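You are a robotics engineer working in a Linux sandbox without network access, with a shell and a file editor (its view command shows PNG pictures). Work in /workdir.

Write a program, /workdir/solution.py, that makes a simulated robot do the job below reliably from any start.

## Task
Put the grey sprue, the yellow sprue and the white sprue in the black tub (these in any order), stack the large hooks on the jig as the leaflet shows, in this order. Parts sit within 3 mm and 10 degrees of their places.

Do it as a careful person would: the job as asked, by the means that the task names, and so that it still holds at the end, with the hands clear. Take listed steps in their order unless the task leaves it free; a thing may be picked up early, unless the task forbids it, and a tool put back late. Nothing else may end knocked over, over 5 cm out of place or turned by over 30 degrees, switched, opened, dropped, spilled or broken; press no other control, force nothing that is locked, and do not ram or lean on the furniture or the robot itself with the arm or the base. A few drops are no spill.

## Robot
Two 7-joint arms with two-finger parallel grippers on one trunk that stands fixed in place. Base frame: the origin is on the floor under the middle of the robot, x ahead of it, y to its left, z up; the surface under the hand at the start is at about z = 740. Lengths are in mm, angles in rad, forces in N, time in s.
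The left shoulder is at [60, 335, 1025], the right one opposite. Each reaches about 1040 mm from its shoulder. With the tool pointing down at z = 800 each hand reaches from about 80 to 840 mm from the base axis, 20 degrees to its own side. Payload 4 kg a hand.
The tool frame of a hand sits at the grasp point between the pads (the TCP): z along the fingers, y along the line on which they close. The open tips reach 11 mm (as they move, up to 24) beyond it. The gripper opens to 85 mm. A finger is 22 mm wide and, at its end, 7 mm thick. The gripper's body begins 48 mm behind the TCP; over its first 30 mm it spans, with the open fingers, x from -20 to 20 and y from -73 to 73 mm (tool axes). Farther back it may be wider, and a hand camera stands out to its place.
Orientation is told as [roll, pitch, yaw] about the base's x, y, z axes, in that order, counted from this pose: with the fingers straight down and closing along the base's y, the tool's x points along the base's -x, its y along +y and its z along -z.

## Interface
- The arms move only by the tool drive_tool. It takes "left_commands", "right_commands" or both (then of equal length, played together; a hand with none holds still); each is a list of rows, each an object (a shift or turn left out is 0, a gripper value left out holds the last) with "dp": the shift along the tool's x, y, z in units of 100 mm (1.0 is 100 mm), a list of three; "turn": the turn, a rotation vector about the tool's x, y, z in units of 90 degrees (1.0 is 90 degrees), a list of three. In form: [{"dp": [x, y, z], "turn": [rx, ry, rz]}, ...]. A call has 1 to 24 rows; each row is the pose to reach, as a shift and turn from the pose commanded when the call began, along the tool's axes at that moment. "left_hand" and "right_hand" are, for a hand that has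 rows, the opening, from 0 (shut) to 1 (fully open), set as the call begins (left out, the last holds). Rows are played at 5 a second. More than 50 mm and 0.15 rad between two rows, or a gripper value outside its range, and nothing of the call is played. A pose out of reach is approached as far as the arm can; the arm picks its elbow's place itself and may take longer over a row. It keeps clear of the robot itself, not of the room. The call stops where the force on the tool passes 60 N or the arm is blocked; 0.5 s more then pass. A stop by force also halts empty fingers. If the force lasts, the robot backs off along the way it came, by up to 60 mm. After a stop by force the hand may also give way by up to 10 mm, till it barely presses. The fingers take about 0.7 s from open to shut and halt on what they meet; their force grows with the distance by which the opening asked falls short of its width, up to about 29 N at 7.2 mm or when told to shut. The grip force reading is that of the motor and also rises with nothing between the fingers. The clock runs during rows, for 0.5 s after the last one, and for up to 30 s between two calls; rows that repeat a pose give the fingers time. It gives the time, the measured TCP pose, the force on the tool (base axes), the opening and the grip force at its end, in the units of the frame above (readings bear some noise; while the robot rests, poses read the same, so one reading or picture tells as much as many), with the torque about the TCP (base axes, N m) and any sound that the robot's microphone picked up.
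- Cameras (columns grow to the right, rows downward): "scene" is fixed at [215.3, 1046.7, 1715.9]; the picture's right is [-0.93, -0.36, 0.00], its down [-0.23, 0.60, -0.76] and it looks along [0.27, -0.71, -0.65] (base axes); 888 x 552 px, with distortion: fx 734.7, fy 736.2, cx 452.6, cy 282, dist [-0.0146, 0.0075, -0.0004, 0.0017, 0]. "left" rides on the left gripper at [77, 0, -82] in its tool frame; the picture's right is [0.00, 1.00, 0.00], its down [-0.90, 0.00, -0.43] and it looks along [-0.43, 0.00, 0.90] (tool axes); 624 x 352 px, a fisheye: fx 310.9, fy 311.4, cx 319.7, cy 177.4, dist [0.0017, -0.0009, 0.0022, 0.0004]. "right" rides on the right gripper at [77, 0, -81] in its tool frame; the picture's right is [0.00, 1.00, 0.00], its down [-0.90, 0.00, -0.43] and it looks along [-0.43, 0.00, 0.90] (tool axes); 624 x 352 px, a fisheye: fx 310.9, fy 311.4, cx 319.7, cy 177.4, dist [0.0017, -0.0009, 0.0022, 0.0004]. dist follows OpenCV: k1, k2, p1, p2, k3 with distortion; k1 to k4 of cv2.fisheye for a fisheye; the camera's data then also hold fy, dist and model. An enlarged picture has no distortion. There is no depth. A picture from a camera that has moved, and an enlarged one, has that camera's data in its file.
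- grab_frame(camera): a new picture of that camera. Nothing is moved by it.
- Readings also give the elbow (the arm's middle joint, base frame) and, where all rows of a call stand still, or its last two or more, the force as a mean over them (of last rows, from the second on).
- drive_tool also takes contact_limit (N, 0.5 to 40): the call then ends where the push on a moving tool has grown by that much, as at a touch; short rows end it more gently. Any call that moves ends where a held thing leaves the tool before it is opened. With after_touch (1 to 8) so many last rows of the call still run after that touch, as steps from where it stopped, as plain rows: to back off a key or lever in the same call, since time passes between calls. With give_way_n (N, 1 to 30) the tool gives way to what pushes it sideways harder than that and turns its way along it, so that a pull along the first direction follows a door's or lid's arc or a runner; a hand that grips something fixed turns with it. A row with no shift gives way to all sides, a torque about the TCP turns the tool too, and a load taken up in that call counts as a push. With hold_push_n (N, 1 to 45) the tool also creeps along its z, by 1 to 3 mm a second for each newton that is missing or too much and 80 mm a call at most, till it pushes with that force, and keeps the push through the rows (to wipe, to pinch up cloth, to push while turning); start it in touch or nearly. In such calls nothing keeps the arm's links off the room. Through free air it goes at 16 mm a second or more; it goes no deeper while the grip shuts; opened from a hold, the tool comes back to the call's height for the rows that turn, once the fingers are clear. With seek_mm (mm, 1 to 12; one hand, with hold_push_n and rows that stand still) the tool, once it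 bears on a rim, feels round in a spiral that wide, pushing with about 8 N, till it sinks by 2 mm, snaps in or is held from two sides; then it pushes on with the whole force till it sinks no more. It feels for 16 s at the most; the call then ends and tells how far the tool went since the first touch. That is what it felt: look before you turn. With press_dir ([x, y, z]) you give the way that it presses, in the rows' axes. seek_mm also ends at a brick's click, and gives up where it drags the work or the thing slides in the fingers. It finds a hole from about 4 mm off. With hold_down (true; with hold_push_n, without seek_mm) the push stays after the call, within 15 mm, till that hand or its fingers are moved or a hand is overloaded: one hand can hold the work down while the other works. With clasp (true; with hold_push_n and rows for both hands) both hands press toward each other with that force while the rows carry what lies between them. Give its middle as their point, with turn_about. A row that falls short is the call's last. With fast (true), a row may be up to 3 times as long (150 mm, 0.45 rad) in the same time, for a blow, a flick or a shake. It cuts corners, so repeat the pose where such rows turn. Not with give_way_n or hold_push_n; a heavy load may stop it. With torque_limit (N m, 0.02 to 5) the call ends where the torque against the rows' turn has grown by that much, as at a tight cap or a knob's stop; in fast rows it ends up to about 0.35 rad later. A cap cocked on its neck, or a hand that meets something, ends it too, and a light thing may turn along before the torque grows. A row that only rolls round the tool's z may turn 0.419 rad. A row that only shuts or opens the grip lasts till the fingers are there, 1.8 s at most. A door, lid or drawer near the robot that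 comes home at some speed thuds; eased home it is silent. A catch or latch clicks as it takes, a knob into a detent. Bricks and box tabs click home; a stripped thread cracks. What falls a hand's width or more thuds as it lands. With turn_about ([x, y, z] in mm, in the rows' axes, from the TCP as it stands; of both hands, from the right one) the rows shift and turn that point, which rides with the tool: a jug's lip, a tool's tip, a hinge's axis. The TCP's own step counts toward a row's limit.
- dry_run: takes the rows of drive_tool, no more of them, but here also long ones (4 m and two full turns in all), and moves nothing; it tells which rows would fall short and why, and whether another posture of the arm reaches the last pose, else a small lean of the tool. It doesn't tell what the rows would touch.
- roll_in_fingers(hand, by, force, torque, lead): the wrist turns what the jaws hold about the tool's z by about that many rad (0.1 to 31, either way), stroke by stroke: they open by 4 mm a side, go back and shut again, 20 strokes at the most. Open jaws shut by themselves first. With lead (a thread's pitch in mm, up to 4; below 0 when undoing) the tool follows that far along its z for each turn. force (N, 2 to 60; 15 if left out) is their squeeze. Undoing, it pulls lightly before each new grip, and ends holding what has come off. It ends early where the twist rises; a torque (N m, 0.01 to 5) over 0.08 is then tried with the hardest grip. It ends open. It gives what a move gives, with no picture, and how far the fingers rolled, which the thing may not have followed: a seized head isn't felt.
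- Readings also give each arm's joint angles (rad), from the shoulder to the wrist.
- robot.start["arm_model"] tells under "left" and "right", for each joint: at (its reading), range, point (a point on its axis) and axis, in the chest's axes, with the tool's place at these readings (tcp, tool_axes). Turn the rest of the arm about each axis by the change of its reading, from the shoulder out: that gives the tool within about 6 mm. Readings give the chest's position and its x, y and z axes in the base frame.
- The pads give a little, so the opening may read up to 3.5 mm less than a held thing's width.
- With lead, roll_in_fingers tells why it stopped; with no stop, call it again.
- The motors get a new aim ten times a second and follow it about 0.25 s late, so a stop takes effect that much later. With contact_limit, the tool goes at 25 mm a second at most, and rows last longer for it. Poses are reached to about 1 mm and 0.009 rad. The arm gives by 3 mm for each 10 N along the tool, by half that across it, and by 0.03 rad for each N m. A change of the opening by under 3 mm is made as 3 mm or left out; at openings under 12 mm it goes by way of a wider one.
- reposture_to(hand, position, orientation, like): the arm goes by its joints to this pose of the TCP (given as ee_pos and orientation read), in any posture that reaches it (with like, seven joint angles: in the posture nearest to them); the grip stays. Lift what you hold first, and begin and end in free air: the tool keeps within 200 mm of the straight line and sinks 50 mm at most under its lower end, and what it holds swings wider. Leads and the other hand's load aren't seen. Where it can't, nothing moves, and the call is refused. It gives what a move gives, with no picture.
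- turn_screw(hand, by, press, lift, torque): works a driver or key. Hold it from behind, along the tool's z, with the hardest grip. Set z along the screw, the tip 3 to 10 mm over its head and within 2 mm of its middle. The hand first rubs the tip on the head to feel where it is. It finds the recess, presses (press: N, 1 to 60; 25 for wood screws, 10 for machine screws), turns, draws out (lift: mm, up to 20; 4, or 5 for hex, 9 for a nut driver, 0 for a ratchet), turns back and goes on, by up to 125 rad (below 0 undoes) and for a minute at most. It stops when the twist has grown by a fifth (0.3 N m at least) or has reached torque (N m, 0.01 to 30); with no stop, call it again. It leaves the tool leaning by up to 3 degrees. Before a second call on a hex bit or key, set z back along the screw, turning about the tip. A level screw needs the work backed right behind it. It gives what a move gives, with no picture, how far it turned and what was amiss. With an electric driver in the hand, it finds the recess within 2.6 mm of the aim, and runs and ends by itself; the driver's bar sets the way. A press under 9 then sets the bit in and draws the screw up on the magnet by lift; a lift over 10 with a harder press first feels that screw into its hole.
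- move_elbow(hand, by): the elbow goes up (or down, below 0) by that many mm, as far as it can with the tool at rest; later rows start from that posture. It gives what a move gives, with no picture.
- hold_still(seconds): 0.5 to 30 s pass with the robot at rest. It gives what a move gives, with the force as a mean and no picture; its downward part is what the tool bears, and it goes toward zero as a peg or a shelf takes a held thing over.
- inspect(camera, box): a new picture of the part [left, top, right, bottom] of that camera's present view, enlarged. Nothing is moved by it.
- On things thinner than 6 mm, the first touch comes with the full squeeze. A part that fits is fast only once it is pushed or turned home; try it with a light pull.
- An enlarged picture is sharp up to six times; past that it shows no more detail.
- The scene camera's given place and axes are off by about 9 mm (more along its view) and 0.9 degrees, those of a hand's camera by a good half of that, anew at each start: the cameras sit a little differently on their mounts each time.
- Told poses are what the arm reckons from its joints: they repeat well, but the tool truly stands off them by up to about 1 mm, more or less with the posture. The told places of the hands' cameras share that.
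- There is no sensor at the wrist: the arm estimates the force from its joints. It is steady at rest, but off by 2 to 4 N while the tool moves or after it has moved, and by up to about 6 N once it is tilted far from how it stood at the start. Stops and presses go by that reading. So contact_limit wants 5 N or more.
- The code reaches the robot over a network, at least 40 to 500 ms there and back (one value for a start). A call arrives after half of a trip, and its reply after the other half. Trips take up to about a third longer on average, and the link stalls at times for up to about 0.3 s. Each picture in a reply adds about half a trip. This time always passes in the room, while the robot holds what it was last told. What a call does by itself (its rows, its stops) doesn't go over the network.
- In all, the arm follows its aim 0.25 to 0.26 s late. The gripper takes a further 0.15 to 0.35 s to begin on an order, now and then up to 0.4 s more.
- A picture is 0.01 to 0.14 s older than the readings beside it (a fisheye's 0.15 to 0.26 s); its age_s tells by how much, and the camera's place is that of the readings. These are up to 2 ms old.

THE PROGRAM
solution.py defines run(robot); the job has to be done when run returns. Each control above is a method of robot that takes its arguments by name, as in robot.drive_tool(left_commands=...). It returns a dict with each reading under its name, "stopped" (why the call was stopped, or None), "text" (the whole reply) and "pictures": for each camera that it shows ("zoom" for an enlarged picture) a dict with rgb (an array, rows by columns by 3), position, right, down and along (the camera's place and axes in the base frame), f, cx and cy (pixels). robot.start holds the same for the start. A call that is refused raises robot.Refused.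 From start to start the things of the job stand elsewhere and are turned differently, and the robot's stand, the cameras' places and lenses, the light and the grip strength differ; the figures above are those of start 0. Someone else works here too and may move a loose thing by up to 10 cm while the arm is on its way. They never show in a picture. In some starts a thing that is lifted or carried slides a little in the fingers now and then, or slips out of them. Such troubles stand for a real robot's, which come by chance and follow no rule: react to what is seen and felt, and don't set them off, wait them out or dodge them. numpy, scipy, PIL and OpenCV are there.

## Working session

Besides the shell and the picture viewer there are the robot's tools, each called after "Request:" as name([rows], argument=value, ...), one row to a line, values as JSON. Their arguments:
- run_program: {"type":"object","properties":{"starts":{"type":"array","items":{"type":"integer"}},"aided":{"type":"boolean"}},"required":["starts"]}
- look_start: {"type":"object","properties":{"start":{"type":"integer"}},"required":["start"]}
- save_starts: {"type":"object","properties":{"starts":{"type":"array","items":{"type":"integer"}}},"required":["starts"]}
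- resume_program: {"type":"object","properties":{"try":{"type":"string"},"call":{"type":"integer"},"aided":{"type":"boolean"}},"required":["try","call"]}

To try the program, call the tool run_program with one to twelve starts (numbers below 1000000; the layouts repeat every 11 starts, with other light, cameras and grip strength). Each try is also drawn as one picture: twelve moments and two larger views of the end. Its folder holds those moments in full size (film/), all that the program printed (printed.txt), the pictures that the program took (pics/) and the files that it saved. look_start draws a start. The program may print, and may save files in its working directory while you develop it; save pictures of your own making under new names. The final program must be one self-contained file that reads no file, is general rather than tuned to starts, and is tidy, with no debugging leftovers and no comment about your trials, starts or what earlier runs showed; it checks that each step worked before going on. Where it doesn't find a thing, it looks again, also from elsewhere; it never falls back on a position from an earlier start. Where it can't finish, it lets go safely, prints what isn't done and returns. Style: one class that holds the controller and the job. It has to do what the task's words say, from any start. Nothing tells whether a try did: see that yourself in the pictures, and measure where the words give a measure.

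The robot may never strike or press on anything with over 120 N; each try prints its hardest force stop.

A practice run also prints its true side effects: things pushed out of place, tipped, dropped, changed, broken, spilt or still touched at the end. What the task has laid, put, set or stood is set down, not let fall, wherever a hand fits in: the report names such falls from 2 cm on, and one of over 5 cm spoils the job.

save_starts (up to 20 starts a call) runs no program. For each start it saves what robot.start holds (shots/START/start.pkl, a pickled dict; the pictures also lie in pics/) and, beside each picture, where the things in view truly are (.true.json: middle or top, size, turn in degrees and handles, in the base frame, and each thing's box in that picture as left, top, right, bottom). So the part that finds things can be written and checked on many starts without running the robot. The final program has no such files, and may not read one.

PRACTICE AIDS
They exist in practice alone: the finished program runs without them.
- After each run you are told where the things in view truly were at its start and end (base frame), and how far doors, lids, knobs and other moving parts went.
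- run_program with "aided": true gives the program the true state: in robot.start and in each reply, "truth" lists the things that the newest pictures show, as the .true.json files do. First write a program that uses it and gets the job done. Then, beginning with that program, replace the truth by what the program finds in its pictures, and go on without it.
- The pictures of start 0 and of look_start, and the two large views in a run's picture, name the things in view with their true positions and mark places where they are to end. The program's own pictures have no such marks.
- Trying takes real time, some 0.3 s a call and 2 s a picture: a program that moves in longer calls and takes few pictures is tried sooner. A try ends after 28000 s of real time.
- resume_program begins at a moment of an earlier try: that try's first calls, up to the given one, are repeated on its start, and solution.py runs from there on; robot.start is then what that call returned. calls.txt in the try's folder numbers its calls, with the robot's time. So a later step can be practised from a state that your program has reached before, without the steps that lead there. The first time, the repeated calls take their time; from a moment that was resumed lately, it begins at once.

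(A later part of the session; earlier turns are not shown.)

```bash
cd /workdir; ls; ls src dev; wc -l src/*.py; cat dev/build.sh; cat src/a_head.py src/b_motion.py
```

```text
dev
pics
runs
shots
solution.py
src
start0
dev:
base.py
build.sh
data_sprue.py
dbg.py
e1.py
e2.py
e3.py
e4.py
e5.py
ed.py
h1.py
h2.py
h3.py
k1.py
k2.py
m1.py
m2.py
m3.py
m4.py
m5.py
mont.py
off.py
t1.py
t10.py
t11.py
t2.py
t3.py
t4.py
t5.py
t6.py
t7.py
t8.py
t9.py
vis.py
w1.py
w2.py
w3.py
x1.py
x2.py
x3.py
x5.py
x6.py

src:
a_head.py
b_motion.py
c_vision.py
d_survey.py
e_plan.py
f_job.py
  352 src/a_head.py
  165 src/b_motion.py
  479 src/c_vision.py
  221 src/d_survey.py
  160 src/e_plan.py
  293 src/f_job.py
 1670 total
#!/bin/bash
cd /workdir
cat src/[a-z]_*.py dev/dbg.py dev/$1.py > solution.py && python3 -c "import ast;ast.parse(open('solution.py').read())" && echo built
"""Put three sprues in the tub, then stack ten hooks on the counting jig, five to a station.

Everything is found with the two hand cameras, by fitting the parts' outlines to enlarged
pictures. Lengths are in mm, angles in rad; a pose is a 4 x 4 matrix in the base frame.
"""
import contextlib
import functools
import itertools
from types import SimpleNamespace as Record

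import cv2
import numpy as np
from scipy import ndimage, optimize
from scipy.spatial import ConvexHull
from scipy.spatial.transform import Rotation

# The robot.
SIDE = {"left": 1, "right": -1}
FINGERS_DOWN = np.diag([-1.0, 1.0, -1.0])
FULL_OPENING = 85.0
PAD_WIDTH = 22.0
TOUCH = 7.0                 # N, the push that ends a careful move
REACH_RESERVE = 8.0         # a planned pose leaves the arm this far from stretched
WRIST_BEND = np.radians(110.0)
TWIST_RESERVE = np.radians(30.0)
PARKING = (330.0, 480.0)
TURNS = np.radians(np.arange(0, 360, 30))
RELAY_COST = 3.0

# Maps on which thin wires are looked for.
WIRE_SCALE = 1.5            # pixels per mm
WIRE_WAYS = 8               # directions
WIRE_DOUBT = 0.3            # a point that looks less like a wire than this speaks against a pose

# The table and the heights over it at which the hands work.
TABLE = 740.0
WORK_AREA = np.array([[280.0, -620.0], [1020.0, 760.0]])
PATCHES = [(x, y, TABLE) for x in (390.0, 580.0, 770.0) for y in (-400.0, -200.0, 0.0, 200.0, 400.0)]
SAFE = TABLE + 54.0         # fingertips and loads cross the table above this
OVERVIEW = TABLE + 280.0

# The parts, each in a frame at the middle of its body.
HOOK_OUTLINE = np.array([
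    (17.0, -23.7), (18.4, -22.3), (19.35, -19.5), (19.45, -15.95), (19.05, -14.0), (17.5, -12.05),
    (15.2, -11.1), (-10.65, -4.9), (-11.95, -4.1), (-12.5, -3.3), (-12.75, -1.8), (-12.55, 17.3),
    (-12.0, 18.6), (-11.15, 19.15), (-5.6, 21.45), (-4.6, 21.65), (-3.15, 21.4), (1.9, 19.15),
    (2.7, 18.6), (3.45, 17.3), (4.3, 12.9), (3.85, 11.75), (1.3, 10.05), (0.8, 8.7), (2.05, 6.25),
    (2.9, 5.7), (3.85, 5.6), (4.8, 5.9), (8.3, 7.9), (9.4, 8.95), (10.0, 10.3), (10.05, 11.8),
    (8.65, 20.2), (8.1, 21.6), (7.15, 22.75), (5.85, 23.55), (-2.0, 26.8), (-3.95, 27.25),
    (-5.45, 27.15), (-6.9, 26.75), (-14.85, 23.7), (-16.2, 23.0), (-17.4, 21.45), (-17.75, 19.5),
    (-19.5, -22.55), (-19.15, -24.5), (-18.75, -25.4), (-17.25, -26.8), (-15.3, -27.25),
    (-14.3, -27.25), (14.6, -24.45)])
HOOK_SLOT = np.array([
    (-11.75, -18.5), (-11.1, -19.3), (-10.6, -19.4), (11.0, -19.4), (12.2, -18.9), (12.7, -17.5),
    (12.2, -16.1), (11.0, -15.6), (-10.6, -15.6), (-11.1, -15.7), (-11.75, -16.5)])
HOOK_THICKNESS = 3.0
HOOK_MARKS = np.array([(-17.0, -25.0, 0.0), (17.0, -20.0, 0.0), (-4.0, 25.0, 0.0)])
HOOK_BALANCE = (-3.9, -5.0)
HOOK_PINCHES = (                # across the length, the foot's length, the head, the foot's breadth, the shank
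    Record(at=(-2.45, 0.65), yaw=np.radians(5.5), width=53.3, rooms=(12, 6), cost=0.0),
    Record(at=(0.15, -15.0), yaw=np.radians(-92.35), width=38.7, rooms=(12, 6), cost=0.5),
    Record(at=(-4.0, 11.6), yaw=np.radians(-92.35), width=28.1, rooms=(10, 6), cost=1.5),
    Record(at=(-4.0, 24.0), yaw=np.radians(-92.35), width=27.8, rooms=(10, 6), cost=3.0),
    Record(at=(6.0, -16.5), yaw=np.radians(5.5), width=18.5, rooms=(7,), cost=3.0),
    Record(at=(-15.4, 7.5), yaw=np.radians(-91.4), width=5.7, rooms=(8,), cost=3.0))
PLATE = (180.0, 85.0, 14.0)
STATIONS = ((-42.7, 0.15), (47.3, 0.15))         # where the hooks' middles belong on the plate
BLADE = Record(at=(0.5, -17.5), half=(10.2, 0.8), height=25.0)     # placed in a hook's frame
PIN = Record(at=(-4.7, 14.2), half=(5.4, 5.4), height=30.0)
STACK = 5
BOARD = (250.0, 170.0, 3.0)
RAIL = Record(offset=42.5, half=(120.0, 9.0), top=TABLE + 12.0)
TUB = (150.0, 110.0, 39.0)
TUB_FLOOR = TABLE + 4.0
TUB_SPOTS = ((-42.0, 0.0), (42.0, 0.0), (0.0, -20.0), (0.0, 20.0), (0.0, 0.0))
SPRUES = 3
RUNNER = np.array([(-19.8, -12.4, -3.5), (-20.5, -1.0, -3.5), (-16.3, 5.3, -3.5), (0.0, 7.0, -3.5),
                   (12.5, 4.7, -3.5), (20.2, -5.1, -3.5), (18.3, -13.0, -3.5)])
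STALK = np.array([(0.0, 5.0, -1.0), (0.0, 5.0, 17.0)])
STALK_PINCH = Record(at=[(0.0, 5.0, height) for height in (7.0, 11.0, 15.0)], width=5.0, opening=20.0)
RUNNER_PINCH = Record(at=(0.0, -4.0, -3.5), width=43.0, opening=56.0)
SPRUE_ROLLS = np.radians([0, -94, -116, 131])       # upright, on its back, propped up, on its three ends
LEAFLET_SECTION = ((-4.0, 0.0), (152.0, 270.0), (220.0, 270.0), (220.0, 0.0))    # behind its foot, up


def pose(position=(0, 0, 0), rotation=np.eye(3)):
    result = np.eye(4)
    result[:3, :3], result[:3, 3] = rotation, position
    return result


def turned(vector):
    return Rotation.from_rotvec(vector).as_matrix()


def turn_of(rotation):
    return Rotation.from_matrix(rotation[:3, :3]).as_rotvec()


def level(x, y, z, yaw=0.0):
    return pose((x, y, z), turned((0, 0, yaw)))


def yaw_of(frame):
    return np.arctan2(frame[1, 0], frame[0, 0])


def tilt_of(frame):
    return np.arccos(min(1.0, abs(frame[2, 2])))


def shifted(frame, x=0.0, y=0.0, z=0.0):
    return pose((x, y, z)) @ frame


def into_base(frame, points):
    return np.asarray(points) @ frame[:3, :3].T + frame[:3, 3]


def into_frame(frame, points):
    return (np.asarray(points) - frame[:3, 3]) @ frame[:3, :3]


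def unit(vectors):
    return vectors / np.maximum(np.linalg.norm(vectors, axis=-1, keepdims=True), 1e-9)


def apart(a, b):
    """Distance between two poses, seen from above."""
    return np.linalg.norm(a[:2, 3] - b[:2, 3])


def difference(a, b):
    """Distance and angle between two poses."""
    return np.linalg.norm(b[:3, 3] - a[:3, 3]), np.linalg.norm(turn_of(np.linalg.inv(a) @ b))


def alike(a, b):
    """Whether two poses are about the same, but for their heights."""
    return apart(a, b) < 6 and difference(a, b)[1] < 0.2


def between(a, b, share):
    turn = turned(share * turn_of(np.linalg.inv(a) @ b))
    return pose(a[:3, 3] + share * (b[:3, 3] - a[:3, 3]), a[:3, :3] @ turn)


def in_steps(path):
    """The poses of a path after its first, filled in so that each makes one row of a call."""
    steps = []
    for a, b in zip(path, path[1:]):
        count = int(max(np.divide(difference(a, b), (47.0, 0.14)))) + 1
        steps += [between(a, b, (k + 1) / count) for k in range(count)]
    return steps


def corners(low, high):
    return np.array(list(itertools.product(*zip(low, high))), float)


def block(frame, x, y, half_x, half_y, top, bottom=TABLE - 20):
    """Corners of an upright box whose middle, seen from above, is at (x, y) in a part's frame."""
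    floor = level(*frame[:2, 3], 0, yaw_of(frame)) @ level(x, y, 0)
    return into_base(floor, corners((-half_x, -half_y, bottom), (half_x, half_y, top)))


def solid(points):
    """A convex obstacle, from its corners."""
    return Record(corners=points, low=points.min(0), high=points.max(0), planes=ConvexHull(points).equations)


def gap(points, solids, enough=10.0):
    """About how far the points keep from the obstacles; below zero if one is inside."""
    least = enough
    for obstacle in solids:
        near = points[((points > obstacle.low - enough) & (points < obstacle.high + enough)).all(1)]
        if len(near):
            least = min(least, (near @ obstacle.planes[:, :3].T + obstacle.planes[:, 3]).max(1).min())
    return least


def disc(radius):
    return cv2.getStructuringElement(cv2.MORPH_ELLIPSE, (2 * int(max(1, round(radius))) + 1,) * 2)


def rectangle(length, width, cut):
    """Outline of a rectangle with cut corners."""
    x, y = length / 2, width / 2
    half = np.array([(x, cut - y), (x, y - cut), (x - cut, y), (cut - x, y)])
    return np.vstack([half, -half])


def prism(loops, height, bevel, spacing, cell, channel):
    """A flat part: its outline and holes (all anticlockwise), with points and normals along them."""
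    points, normals = [], []
    for index, loop in enumerate(loops):
        for a, b in zip(loop, np.roll(loop, -1, axis=0)):
            count = int(round(np.linalg.norm(b - a) / spacing))
            points += [a + (b - a) * (k + 0.5) / count for k in range(count)]
            normals += [unit((b - a)[::-1] * (1, -1)) * (-1 if index else 1)] * count
    return Record(loops=loops, height=height, bevel=bevel, cell=cell, channel=channel,
                  radius=np.linalg.norm(loops[0], axis=1).max(),
                  points=np.pad(points, ((0, 0), (0, 1))), normals=np.pad(normals, ((0, 0), (0, 1))))


def wire(rods, spacing):
    """A part made of round rods, each given by its ends and radius: points along them, and which way they run."""
    rows = []
    for a, b, radius in rods:
        count = int(round(np.linalg.norm(b - a) / spacing))
        rows += [(a + (b - a) * (k + 0.5) / count, unit(b - a), radius) for k in range(count)]
    points, along, radii = map(np.array, zip(*rows))
    gauges, gauge = np.unique(radii, return_inverse=True)
    return Record(points=points, along=along, radii=radii, gauges=gauges, gauge=gauge)


def sprue_standing(rotation):
    """The pose of a sprue that is turned so and stands on the plane z = 0."""
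    return pose((0, 0, (SPRUE.radii - SPRUE.points @ rotation[2]).max()), rotation)


SPRUE = wire([(a, b, 1.4) for a, b in zip(RUNNER, RUNNER[1:])] + [(*STALK, 2.4)], 3.5)
SPRUE_RESTS = np.array([sprue_standing(turned((0, 0, yaw)) @ turned((roll, 0, 0)))
                        for roll in SPRUE_ROLLS for yaw in np.radians(np.arange(0, 360, 12))])
SHAPES = {
    "hook": prism([HOOK_OUTLINE, HOOK_SLOT], HOOK_THICKNESS, 0.3, 1.2, 1.5, "dark"),
    "jig": prism([rectangle(*PLATE[:2], 0.7)], PLATE[2], 1.0, 2.5, 4.0, "yellow"),
    "tub": prism([rectangle(*TUB[:2], 7.0)], TUB[2], 1.0, 4.0, 4.0, "not red"),
    "board": prism([rectangle(*BOARD[:2], 0.5)], BOARD[2], 0.5, 5.0, 5.0, "light"),
}
HALF_TURNS = [turned((0, 0, yaw)) for yaw in np.radians(np.arange(0, 180, 5))]
HOOK_LEVEL = [turned((0, 0, yaw)) @ face for yaw in np.radians(np.arange(0, 360, 10))
              for face in (np.eye(3), FINGERS_DOWN)]
HOOK_ANYHOW = HOOK_LEVEL + [turned(tilt * np.array([np.cos(way), np.sin(way), 0])) @ turned((0, 0, yaw))
                            for tilt in np.radians([25, 50, 75, 105, 130, 155])
                            for way in np.radians(np.arange(0, 360, 45)) for yaw in np.radians(np.arange(0, 360, 15))]
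HOOK_TOPPLING = [pose((0, 0, 31), turned((0, tilt, 0))) for tilt in np.radians([-74, 74])]


def tip_reach(opening):
    """How far the fingertips stand beyond the TCP: they swing forward as they close."""
    return 57.15 * np.sqrt(1 - (opening / 114.3 - 0.089) ** 2) - 32.45


def hand_boxes(opening):
    """The hand as boxes in the tool frame: first the fingers, then body, cameras and wrist."""
    y, z = opening / 2, tip_reach(opening)
    finger = [((-11, y, z - 38), (11, y + 7, z)), ((-9, y + 7, z - 44), (9, y + 14, z - 5)),
              ((-14, y, -48), (14, y + 31, z - 39))]
    finger += [((a[0], -b[1], a[2]), (b[0], -a[1], b[2])) for a, b in finger]
    return finger + [((-20, -73, -110), (20, 73, -48)), ((-58, -18, -118), (-30, 18, -68)),
                     ((66, -16, -112), (106, 16, -70)), ((-46, -48, -240), (86, 48, -100))]


@functools.lru_cache(maxsize=None)
def hand_points(*openings):
    """Points all over the hand's surface at these openings, closest together on the fingers."""
    cloud = []
    for low, high in {box for opening in openings for box in hand_boxes(opening)}:
        spacing = 5 if high[2] > -40 else 9
        axes = [np.linspace(a, b, int(np.ceil((b - a) / spacing)) + 1) for a, b in zip(low, high)]
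        grid = np.stack(np.meshgrid(*axes), -1).reshape(-1, 3)
        cloud.append(grid[(np.isclose(grid, low) | np.isclose(grid, high)).any(1)])
    return np.vstack(cloud)


HAND_CORNERS = np.vstack([corners(*box) for opening in (0.0, FULL_OPENING) for box in hand_boxes(opening)])


def leaning(yaw, lean):
    """Fingers down, leaning about the jaw line; a positive lean lowers the camera."""
    return turned((0, 0, yaw)) @ turned((0, -lean, 0)) @ FINGERS_DOWN


def heading(tool):
    return np.arctan2(-tool[0, 1], tool[1, 1])


def pinch(width, lean, rise):
    """Tool pose about a grip point, jaws along y, leaning about y; and how far within the pads it lies.

    The point is `rise` above the pads' lowest corner.
    """
    sin, cos = np.sin(max(abs(lean), 1e-6)), np.cos(lean)
    inward = min(PAD_WIDTH / 2, 0.4 * rise / sin)
    back = (rise - inward * sin) / cos
    point = (np.sign(lean) * (PAD_WIDTH / 2 - inward), 0, tip_reach(width) - back)
    return pose(-leaning(0, lean) @ point, leaning(0, lean)), min(inward, back)


def grip_at(frame, width, opening, lean, rise, cost, shallow=False):
    """A way to hold a part: the tool's pose in the part's frame, and the room that the hand needs.

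    The deeper the bite, the cheaper. A shallow grip is made with the fingertips on the part's support.
    """
    tool, bite = pinch(width, np.radians(lean), rise)
    return Record(tool=frame @ tool, width=width, opening=opening, lean=lean, shallow=shallow,
                  points=hand_points(width, opening), cost=cost + abs(lean) / 20 + (4 / bite) ** 2)


@functools.lru_cache(maxsize=None)
def hook_grips(overturned, flat):
    """Ways to hold a hook, the best first. One that lies flat can be pinched with the fingertips on its support."""
    face = pose(rotation=FINGERS_DOWN if overturned else np.eye(3))
    grips = [grip_at(level(*way.at, 0, way.yaw + flip) @ face, way.width, way.width + room, lean, rise,
                     way.cost + (room < 10), shallow=rise < 2)
             for way in HOOK_PINCHES for flip in (0, np.pi) for room in way.rooms
             for lean in (-54, -42, *range(-30, 37, 6)) for rise in (8.0, 5.5, 3.5, 1.5 if flat else 2.3)]
    return sorted((grip for grip in grips if grip.cost < 40), key=lambda grip: grip.cost)


def sprue_grips(frame):
    """Ways to hold a sprue with this pose: across its runner, or by its stalk with the rest clear of the fingers."""
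    def grips(way, points, yaws, cost):
        return [grip_at(np.linalg.inv(frame) @ level(*point, yaw), way.width, way.opening, lean, rise, cost)
                for point in into_base(frame, points) for yaw in yaws
                for lean in (0, -9, -18, -27, -36) for rise in (11.0, 8.0, 6.0, 4.0)]

    def clean(grip):
        x, y, z = into_frame(grip.tool, SPRUE.points).T
        depth = np.minimum(PAD_WIDTH / 2 - np.abs(x), tip_reach(grip.width) - z)
        aside = np.abs(y[depth > -SPRUE.radii - 1.5])
        return not ((aside > 4.0) & (aside < grip.opening / 2 + 16)).any()

    options = grips(RUNNER_PINCH, [RUNNER_PINCH.at], yaw_of(frame) + np.radians([-90, 90]), 0.5)
    options += filter(clean, grips(STALK_PINCH, STALK_PINCH.at, np.radians(np.arange(0, 360, 15)), 0.5))
    return sorted(options, key=lambda grip: grip.cost)


class Job:
    """Drives the arms, reads the pictures and does the job."""

    def __init__(self, robot):
        self.robot = robot
        self.readings = dict(robot.start)
        self.aim = {hand: self.tool(hand) for hand in SIDE}
        self.lens = {hand: robot.start["pictures"][hand] for hand in SIDE}
        self.camera_on_tool = {hand: np.linalg.inv(self.tool(hand)) @ self.told_camera(self.lens[hand])
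                               for hand in SIDE}
        self.mount_error = {}
        self.arms = {hand: self.measure_arm(hand) for hand in SIDE}
        self.easy_joints = {hand: robot.start[hand + "_joint angles"] for hand in SIDE}
        self.parked = set()
        self.ceiling = SAFE
        self.surveys = self.rounds = self.nudges = 0
        self.jig_known = False
        self.things = {kind: [] for kind in ("jig", "tub", "board", "hook", "sprue")}
        self.leaflet = None
        self.failures = []
        self.load = None
        self.binned = []
        self.stacked = [0] * len(STATIONS)

    # ------------------------------------------------------------------ moving

    def tool(self, hand):
        rotation = Rotation.from_euler("xyz", self.readings[hand + "_orientation"]).as_matrix()
        return pose(self.readings[hand + "_ee_pos"], rotation @ FINGERS_DOWN)

    def opening(self, hand):
        return self.readings[hand + "_width"]

    def measure_arm(self, hand):
        model = self.robot.start["arm_model"][hand]
        shoulder, elbow, wrist = (np.array(model["point"][k]) for k in (1, 3, 5))
        chest = pose(self.readings["chest position"], np.transpose(self.readings["chest axes"]))
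        return Record(shoulder=into_base(chest, shoulder), upper=np.linalg.norm(elbow - shoulder),
                      fore=np.linalg.norm(wrist - elbow), hand=np.linalg.norm(wrist - model["tcp"]))

    def bearing(self, hand, point):
        x, y, _ = point - self.arms[hand].shoulder
        return np.arctan2(y, x)

    def twist(self, hand, tool):
        """Turn of the last joint, from its stop, at which the camera faces the arm's own shoulder."""
        wrist = into_base(tool, (0, 0, -self.arms[hand].hand))
        return SIDE[hand] * (heading(tool) - self.bearing(hand, wrist)) % (2 * np.pi)

    def stretch(self, hand, tool):
        """Cost of reaching a pose with the elbow up; infinite where the arm cannot."""
        arm = self.arms[hand]
        span = into_base(tool, (0, 0, -arm.hand)) - arm.shoulder
        distance = np.linalg.norm(span)
        spare = arm.upper + arm.fore - REACH_RESERVE - distance
        if spare < 0 or distance < 260:
            return np.inf
        along = (distance ** 2 + arm.upper ** 2 - arm.fore ** 2) / (2 * distance)
        up = unit(np.cross(span, np.cross((0, 0, 1), span)))
        forearm = unit(span - along * unit(span) - np.sqrt(arm.upper ** 2 - along ** 2) * up)
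        bend = np.arccos(forearm @ tool[:3, 2])
        if bend > WRIST_BEND:
            return np.inf
        return max(0, 1 - spare / 25) + max(0, 1 - bend / 0.35) + max(0, 1 - (distance - 260) / 100)

    def strain(self, hand, tool):
        """Cost of a pose for the whole arm; infinite where it cannot take it."""
        to_stop = np.pi - abs(self.twist(hand, tool) - np.pi)
        if to_stop < TWIST_RESERVE:
            return np.inf
        failed = sum(who == hand and apart(tool, where) < 20 and difference(tool, where)[1] < 0.4
                     for who, where in self.failures)
        return self.stretch(hand, tool) + max(0, 1.0 - to_stop) + 2.0 * failed

    def drive(self, hand, path, opening=None, careful=False):
        """Take the tool through these poses. True if it got to the last of them."""
        self.parked.discard(hand)
        options = {"contact_limit": TOUCH} if careful else {}
        if opening is not None:
            options[hand + "_hand"] = min(opening / FULL_OPENING, 1.0)
        goal = path[-1]
        path = [*path, goal, goal]                  # the arm comes to rest before the next picture
        while path:
            start = self.aim[hand]
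            if all(difference(start, step)[1] < 0.006 for step in path):     # any turn costs accuracy
                path = [pose(step[:3, 3], start[:3, :3]) for step in path]
            steps = in_steps([start, *path])
            steps, path = steps[:24], steps[24:]
            rows = [{"dp": (row[:3, 3] / 100).tolist(), "turn": (turn_of(row) / (np.pi / 2)).tolist()}
                    for row in np.linalg.inv(start) @ steps]
            reply = self.robot.drive_tool(**{hand + "_commands": rows}, **options)
            self.readings.update(reply)
            tool = self.tool(hand)
            distance, angle = difference(steps[-1], tool)
            if reply["stopped"] or distance > 3 or angle > 0.02:
                self.aim[hand] = tool
            else:
                share = min(1.0, 0.4 + difference(start, tool)[0] / 150)
                self.aim[hand] = pose(between(steps[-1], tool, share)[:3, 3], between(steps[-1], tool, 0.3)[:3, :3])
            if reply["stopped"]:
                if self.load and self.load.hand == hand:     # fingers that have lost their load shut
                    self.grip(hand, 0)
                return False
        distance, angle = difference(goal, tool)
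        return distance < 4 and angle < 0.04

    def grip(self, hand, opening):
        """Open or shut the fingers where they are, and tell the opening that results."""
        rows = [{"dp": [0, 0, 0], "turn": [0, 0, 0]}] * 6
        self.readings.update(self.robot.drive_tool(
            **{hand + "_commands": rows, hand + "_hand": min(opening / FULL_OPENING, 1.0)}))
        return self.opening(hand)

    def above(self, tool):
        """The pose raised until the hand and its load clear everything that lies on the table."""
        lowest = into_base(tool, HAND_CORNERS)[:, 2].min()
        if self.load:
            lowest = min(lowest, self.body(self.load.part.kind, tool @ self.load.in_hand)[:, 2].min() + 4)
        return shifted(tool, z=max(0.0, self.ceiling - lowest))

    def clears_leaflet(self, tool):
        return self.leaflet is None or gap(into_base(tool, hand_points(FULL_OPENING)), [self.leaflet]) > 6

    def crossing(self, hand, start, goal):
        """Poses from one raised pose to another: in reach, off the leaflet, never past the twist's stop."""
        twist = np.pi - self.readings[hand + "_joint angles"][6]
        twist += (self.twist(hand, start) - twist + np.pi) % (2 * np.pi) - np.pi
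        bearings = [self.bearing(hand, into_base(end, (0, 0, -self.arms[hand].hand))) for end in (start, goal)]
        swing = SIDE[hand] * (self.twist(hand, goal) - twist) + bearings[1] - bearings[0]
        unswung = pose(goal[:3, 3], turned((0, 0, -swing)) @ goal[:3, :3])
        distance, angle = difference(start, unswung)
        count = int(max(distance / 42, np.hypot(angle, swing) / 0.13)) + 1
        path = []
        for share in np.arange(1, count) / count:
            step = between(start, unswung, share)
            step = self.above(pose(step[:3, 3], turned((0, 0, share * swing)) @ step[:3, :3]))
            inward = unit((self.arms[hand].shoulder - step[:3, 3])[:2])
            tries = (shifted(step, *(inward * pull)) for pull in range(0, 300, 6))
            path.append(next((t for t in tries if self.stretch(hand, t) < np.inf and self.clears_leaflet(t)), step))
        return path + [goal]

    def travel(self, hand, goal, opening=None):
        """Rise and cross to a pose over the goal, with the other arm out of the way."""
        for arm in SIDE:
            if arm != hand or self.contorted(hand):
                self.park(arm)
        start, goal = self.above(self.aim[hand]), self.above(goal)
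        rise = [start] if difference(start, self.aim[hand])[0] > 1 else []
        arrived = self.drive(hand, rise + self.crossing(hand, start, goal), opening)
        if not arrived and not self.readings["stopped"]:
            self.failures.append((hand, goal))
        return arrived

    def contorted(self, hand):
        """Whether the shoulder has turned over, or one of the arm's rolling joints nears its stop."""
        joints = self.readings[hand + "_joint angles"]
        return joints[1] < -0.6 or np.abs(joints[0:5:2]).max() > 2.4

    def park(self, hand):
        """Take a hand to its side of the robot, where there is room to give its arm an easy posture again."""
        if hand in self.parked:
            return
        start, yaw = self.above(self.aim[hand]), SIDE[hand] * np.pi / 2
        goal = pose((PARKING[0], SIDE[hand] * PARKING[1], OVERVIEW), leaning(yaw, 0))
        self.drive(hand, [start] + self.crossing(hand, start, goal))
        if self.contorted(hand) and self.tool(hand)[2, 3] > SAFE + 130:
            self.note("REPOSTURE", hand, self.readings[hand + "_joint angles"])
            with contextlib.suppress(self.robot.Refused):
                self.readings.update(self.robot.reposture_to(
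                    hand=hand, position=goal[:3, 3].tolist(), orientation=[0.0, 0.0, yaw],
                    like=list(self.easy_joints[hand])))
                self.aim[hand] = self.tool(hand)
        self.parked.add(hand)

    def face(self, hand, target, distance, twists, leans):
        """Turn the hand's camera on a point, at the easiest of these twists and leans (degrees)."""
        camera = self.camera_on_tool[hand]
        inward = unit((self.arms[hand].shoulder - target)[:2])
        options = []
        for pull, twist, lean in itertools.product((0, 40, 80), np.radians(twists), np.radians(leans)):
            rotation = leaning(self.bearing(hand, target) + SIDE[hand] * twist, lean)
            tool = pose(target - rotation @ into_base(camera, (0, 0, distance)), rotation)
            tool = self.above(shifted(tool, *(inward * pull)))
            options.append((self.strain(hand, tool) + 0.02 * len(options) + pull / 60, tool))
        options.sort(key=lambda option: option[0])
        possible = (tool for cost, tool in options if cost < np.inf and self.clears_leaflet(tool))
        opening = None if self.load else FULL_OPENING
        return any(self.travel(hand, tool, opening) for tool in itertools.islice(possible, 2))
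```

```bash
cd /workdir; cat src/f_job.py
```

```text
    # ------------------------------------------------------------------ picking up and setting down

    def holding(self, hand):
        return self.opening(hand) > 1.2

    def lower(self, hand, tool, opening=None):
        """Come straight down to a pose, feeling for the last part."""
        height = max(self.aim[hand][2, 3] - tool[2, 3], 0.0)
        if self.drive(hand, [shifted(tool, z=height), shifted(tool, z=min(height, 30.0))], opening):
            self.drive(hand, [tool], careful=True)

    def rise(self, hand):
        return self.drive(hand, [self.above(self.aim[hand])])

    def approach(self, move):
        """Bring the fingers down to where a move begins. True if they get there."""
        hand, grip = move.hand, move.grip
        tool = move.part.frame @ grip.tool
        if difference(self.aim[hand], tool)[1] > 0.2 or apart(self.aim[hand], tool) > 30:
            self.travel(hand, tool, grip.opening)
        swing = (tip_reach(grip.width) - tip_reach(grip.opening)) * -tool[2, 2]
        self.lower(hand, shifted(tool, z=-(swing + 6.5) * grip.shallow), grip.opening)
        if self.readings["stopped"] or grip.shallow:        # the tips touch; they swing lower still as they shut
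            self.drive(hand, [shifted(self.aim[hand], z=max(swing, tool[2, 3] - 2.2 - self.aim[hand][2, 3]))])
        self.note("short", (self.tool(hand) - tool)[2, 3].round(2))
        return self.tool(hand)[2, 3] - tool[2, 3] < (2.0 if grip.shallow else 3.5) and apart(self.tool(hand), tool) < 4

    def pick(self, move):
        """Take hold of a part and lift it. True if it is in the hand."""
        hand, grip, part = move.hand, move.grip, move.part
        if self.approach(move):
            width = self.grip(hand, 0)
            self.load = Record(part=part, hand=hand, grip=grip, in_hand=np.linalg.inv(self.tool(hand)) @ part.frame)
            self.note("picked", hand, "short", (self.tool(hand) - part.frame @ grip.tool)[2, 3].round(2), "width", width, "of", grip.width)
            if self.holding(hand) and abs(width - grip.width) < 4:
                self.forget(part)
                self.rise(hand)
                return self.holding(hand)
            self.release(hand)
        self.note("PICK FAILED")
        self.failures.append((hand, part.frame @ grip.tool))
        self.rise(hand)
        return False

    def release(self, hand):
        self.grip(hand, max(self.load.grip.opening, self.opening(hand) + 6))
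        self.load = None
        self.rise(hand)

    def carry(self, hand, frame):
        """Bring the load over a place. True if it is still in the hand there."""
        self.travel(hand, frame @ np.linalg.inv(self.load.in_hand))
        return self.holding(hand)

    def set_down(self, hand, frame):
        """Lower the load until it stands, and let go. True if it stayed in the hand that long."""
        self.lower(hand, shifted(frame @ np.linalg.inv(self.load.in_hand), z=0.3))
        self.note("set down short", (self.tool(hand) @ self.load.in_hand - frame)[2, 3].round(1))
        held = self.holding(hand)
        self.release(hand)
        return held

    def leave(self, hand, frame):
        """Leave the load at a free place, to be taken up again."""
        part = self.load.part
        self.note("LEAVE", part.kind, frame[:3, 3].round(), np.degrees(np.arccos(frame[2, 2])).round())
        stable = part.kind == "sprue" or tilt_of(frame) < 0.1
        if self.carry(hand, frame) and self.set_down(hand, frame) and stable:
            part.frame = frame
            self.things[part.kind].insert(0, part)
        else:
            self.search(hand, part.kind)

    def set_aside(self, hand):
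        """Put down a load that cannot go to its goal as it is held."""
        grip = Record(**{**vars(self.load.grip), "tool": np.linalg.inv(self.load.in_hand)})
        obstacles = self.obstacles()
        for height in (0, 4, 12):
            for rests in self.resting_poses(self.load.part):
                rest, _ = self.easiest(hand, grip, [shifted(r, z=height) for r in rests], obstacles)
                if rest is not None:
                    return self.leave(hand, rest)
        self.leave(hand, self.load.part.frame)

    def nudge(self, part):
        """Push a part that no grip can reach a little aside, and look at it anew."""
        self.nudges += 1
        if self.nudges % 8 == 0:
            raise RuntimeError(f"a {part.kind} cannot be gripped where it lies")
        move = self.plan_push(part)
        self.note("NUDGE", part.kind, part.frame[:3, 3].round(), np.degrees(np.arccos(part.frame[2, 2])).round(), move and ((move.goal - part.frame)[:2, 3].round(), round(move.cost)))
        hand = move.hand if move else self.nearer_hand(part.frame)
        if move:
            if self.approach(move):
                start, push = shifted(self.aim[hand], z=0.6), (move.goal - part.frame)[:3, 3]
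                self.drive(hand, [start, shifted(start, *push)], careful=True)
                self.drive(hand, [shifted(self.aim[hand], *-3 * unit(push))])
            self.failures.append((hand, part.frame @ move.grip.tool))
            self.rise(hand)
        self.forget(part)
        self.search(hand, part.kind, part.frame[:3, 3])

    # ------------------------------------------------------------------ sprues

    def move_sprue(self):
        """Take one sprue to the tub, or nearer to it."""
        sprue = min(self.things["sprue"], key=lambda part: apart(part.frame, self.things["tub"][0].frame))
        hand, spot = self.nearer_hand(sprue.frame), sprue.frame[:3, 3]
        views = self.from_two_sides(hand, spot, 170, (120, 220), (0, -15, -30), spot + corners((-45,) * 3, (45, 45, 15)))
        seen = self.gather_sprues(views, spot, 35)[:1]
        if not seen:
            return self.search(hand, "sprue", spot)
        move = self.choose_move(seen)
        if move is None:
            return self.nudge(seen[0])
        self.note("sprue plan", move.hand, move.final, move.grip.width, move.grip.lean, round(move.cost, 1))
        if not self.pick(move):
            self.search(move.hand, "sprue")
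        elif move.final:
            self.put_in_tub(move.hand)
        else:
            self.leave(move.hand, move.goal)

    def put_in_tub(self, hand):
        for _ in range(3):
            goal, _ = self.easiest(hand, self.load.grip, self.tub_places(self.load.part), self.obstacles())
            if goal is None:
                break
            if not self.carry(hand, goal):
                return self.search(hand, "sprue")
            tub = self.things["tub"][0]
            seen = self.fit([self.look(hand, self.body("tub", tub.frame, 15))], "tub", tub.frame, 8.0, spread=5.0)
            self.note("tub", seen.shown.round(2), seen.match.round(2), (seen.frame - tub.frame)[:3, 3].round(1))
            if seen.match > 0.6 and apart(seen.frame, tub.frame) < 6:
                if self.set_down(hand, goal):
                    self.binned.append(into_frame(tub.frame, goal[:3, 3])[:2])
                return self.inspect_tub(hand)
            self.note("TUB LOST")
            self.look_round(hand, tub.frame[:3, 3])
        self.set_aside(hand)

    # ------------------------------------------------------------------ hooks

    def move_hook(self):
        """Take one hook to the jig, or nearer to it: any that lies loose on the jig first, else the easiest."""
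        hooks = [hook for hook in self.things["hook"] if self.on_jig(hook)] or self.things["hook"]
        move = self.choose_move(hooks)
        if move is None:
            return self.nudge(hooks[0])
        hand, hook = move.hand, move.part
        self.travel(hand, hook.frame @ move.grip.tool, FULL_OPENING)
        view = self.without(self.look(hand, self.body("hook", hook.frame, 15)), self.posts())
        seen = self.fit([view], "hook", hook.frame, 4.0, lift=1.0, lean=0.03)
        self.note("hook", seen.frame[:3, 3].round(1), "moved", (seen.frame - hook.frame)[:3, 3].round(1), "tilt", np.degrees(np.arccos(seen.frame[2, 2])).round(1), seen.shown.round(2), seen.match.round(2))
        if seen.match < 0.68 or seen.shown < 0.25:
            self.failures.append((hand, hook.frame @ move.grip.tool))
            self.forget(hook)
            return self.search(hand, "hook")
        hook.frame = seen.frame
        if tilt_of(seen.frame) < 0.04:
            hook.frame = level(*seen.frame[:3, 3], yaw_of(seen.frame))
            hook.frame[:3, 1:3] *= np.sign(seen.frame[2, 2])
        move = self.choose_move([hook])
        if move is None:
            return self.nudge(hook)
        self.note("plan", move.hand, move.final, move.grip.width, move.grip.lean, move.grip.shallow, round(move.cost, 1))
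        if not self.pick(move):
            self.search(move.hand, "hook")
        elif move.final:
            self.put_on_jig(move.hand)
        else:
            self.leave(move.hand, move.goal)

    def sight_load(self, hand, view):
        """Measure how the hook sits in the fingers, in which it may have slid or swung."""
        tool = self.tool(hand)
        expected = tool @ self.load.in_hand
        best = self.fit([view], "hook", expected, 3.0, 1.0, 0.05)
        if best.match < 0.75:
            least = best.shown + 0.1
            for x, z, swing in itertools.product((0, -6, 6), (0, 4), (0, -0.3, 0.3, -0.6, 0.6)):
                rotation = turned(swing * tool[:3, 1]) @ expected[:3, :3]
                guess = pose(expected[:3, 3] + tool[:3, :3] @ (x, 0, z), rotation)
                seen = self.fit([view], "hook", guess, 4.0, 4.0, 0.2)
                if seen.shown > max(least, best.shown) and seen.match > 0.75:
                    best = seen
        self.note("held" if difference(best.frame, expected)[0] < 2.5 and best.match > 0.7 else "SLID", best.shown.round(2), best.match.round(2), ((best.frame - expected)[:3, 3] @ tool[:3, :3]).round(1), np.degrees(turn_of(best.frame @ np.linalg.inv(expected)) @ tool[:3, :3]).round(1), self.opening(hand))
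        if best.match > 0.6:
            self.load.in_hand = np.linalg.inv(tool) @ best.frame
        return best.match > 0.6

    def sight_jig(self, hand, view):
        """Measure the jig past the held hook. True if it stands about where it stood."""
        jig = self.things["jig"][0]
        view = self.without(view, [self.body("hook", self.tool(hand) @ self.load.in_hand, 1)])
        plate = self.fit([view], "jig", self.standing_jig(), 4.0, 0.7, spread=1.0)
        self.note("plate", plate.shown.round(2), plate.match.round(2), into_frame(jig.frame, plate.frame[:3, 3]).round(2), plate.frame[:3, 3].round(2), np.degrees(yaw_of(plate.frame)).round(2))
        if plate.match < 0.7 or plate.shown < 0.2 or apart(plate.frame, jig.frame) > 4:
            return False
        jig.frame = plate.frame
        return True

    def thread(self, hand):
        """Lower the held hook over blade and pin. True if it gets down to the stack."""
        station, seat = self.next_seat()
        tool = seat @ np.linalg.inv(self.load.in_hand)
        entry = shifted(tool, z=BLADE.height + 2.5 - self.stacked[station] * HOOK_THICKNESS)
        over = shifted(entry, z=self.aim[hand][2, 3] - entry[2, 3])
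        lowest = into_base(tool, hand_points(self.load.grip.width))[:, 2].min()
        tool = shifted(tool, z=max(0.0, seat[2, 3] - HOOK_THICKNESS / 2 - lowest) + 1.0)
        if not self.drive(hand, [over, entry], careful=True):
            return False
        self.note("entry off", ((self.tool(hand) - entry)[:3, 3] @ seat[:3, :3]).round(2))
        if abs((self.tool(hand) - entry)[:3, 3] @ seat[:3, 1]) > 0.4:
            self.drive(hand, [entry], careful=True)
        if self.holding(hand):
            self.drive(hand, [tool], careful=True)
        self.note("threaded; off", ((self.tool(hand) - tool)[:3, 3] @ seat[:3, :3]).round(2), self.readings[hand + "_ft_force"])
        return self.tool(hand)[2, 3] - tool[2, 3] < 4.0

    def put_on_jig(self, hand):
        for attempt in range(4):
            station, seat = self.next_seat()
            if self.strain(hand, self.above(seat @ np.linalg.inv(self.load.in_hand))) == np.inf:
                break
            if not self.carry(hand, seat):
                return self.search(hand, "hook")
            held = self.body("hook", self.tool(hand) @ self.load.in_hand, 8)
            view = self.look(hand, np.vstack([self.body("jig", self.things["jig"][0].frame, 5), held]))
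            if not self.sight_load(hand, view):
                break
            in_place = self.sight_jig(hand, view)
            if in_place and self.thread(hand):
                self.release(hand)
                return self.inspect_jig(hand, station)
            self.note("NOT THREADED", in_place)
            if not self.holding(hand):
                return self.search(hand, "hook")
            if attempt or not in_place:
                self.inspect_jig(hand)
                if any(map(self.on_jig, self.things["hook"])):
                    break
        self.set_aside(hand)

    # ------------------------------------------------------------------ the job

    def prepare(self):
        """Survey the table until both cameras are calibrated and jig and tub are found."""
        for _ in range(3):
            self.survey()
            if len(self.mount_error) == len(SIDE) and self.things["jig"] and self.things["tub"]:
                return self.inspect_jig(self.nearer_hand(self.things["jig"][0].frame))
        raise RuntimeError("the jig, the tub or the hooks cannot be made out")

    def clear(self, kind, move_one, tries):
        """Move parts of a kind until all are in their place, and search for any that are missing."""
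        vain = 0
        for _ in range(tries):
            if self.left_to_do(kind) <= 0 or vain > 1:
                break
            if self.things[kind]:
                move_one()
            else:
                self.search_everywhere(kind)
                vain = 0 if self.things[kind] else vain + 1

    def withdraw(self):
        """Set down whatever is still held and take both hands out of the way."""
        if self.load:
            self.set_aside(self.load.hand)
        for hand in SIDE:
            self.park(hand)

    def attempt(self, step, *arguments):
        """Do one step of the job, or tell why it broke off. True if it ran to its end."""
        try:
            step(*arguments)
        except (RuntimeError, self.robot.Refused) as trouble:
            print("Broke off:", trouble)
            return False
        return True

    def work(self):
        if self.attempt(self.prepare):
            if not self.attempt(self.clear, "sprue", self.move_sprue, 20):
                self.attempt(self.withdraw)
            self.attempt(self.clear, "hook", self.move_hook, 60)
        self.attempt(self.withdraw)
        for kind, place in (("sprue", "in the tub"), ("hook", "on the jig")):
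            if self.left_to_do(kind) > 0:
                print(f"Not done: {self.left_to_do(kind)} {kind}(s) not seen {place}.")
        self.note("END", len(self.binned), self.stacked)
```

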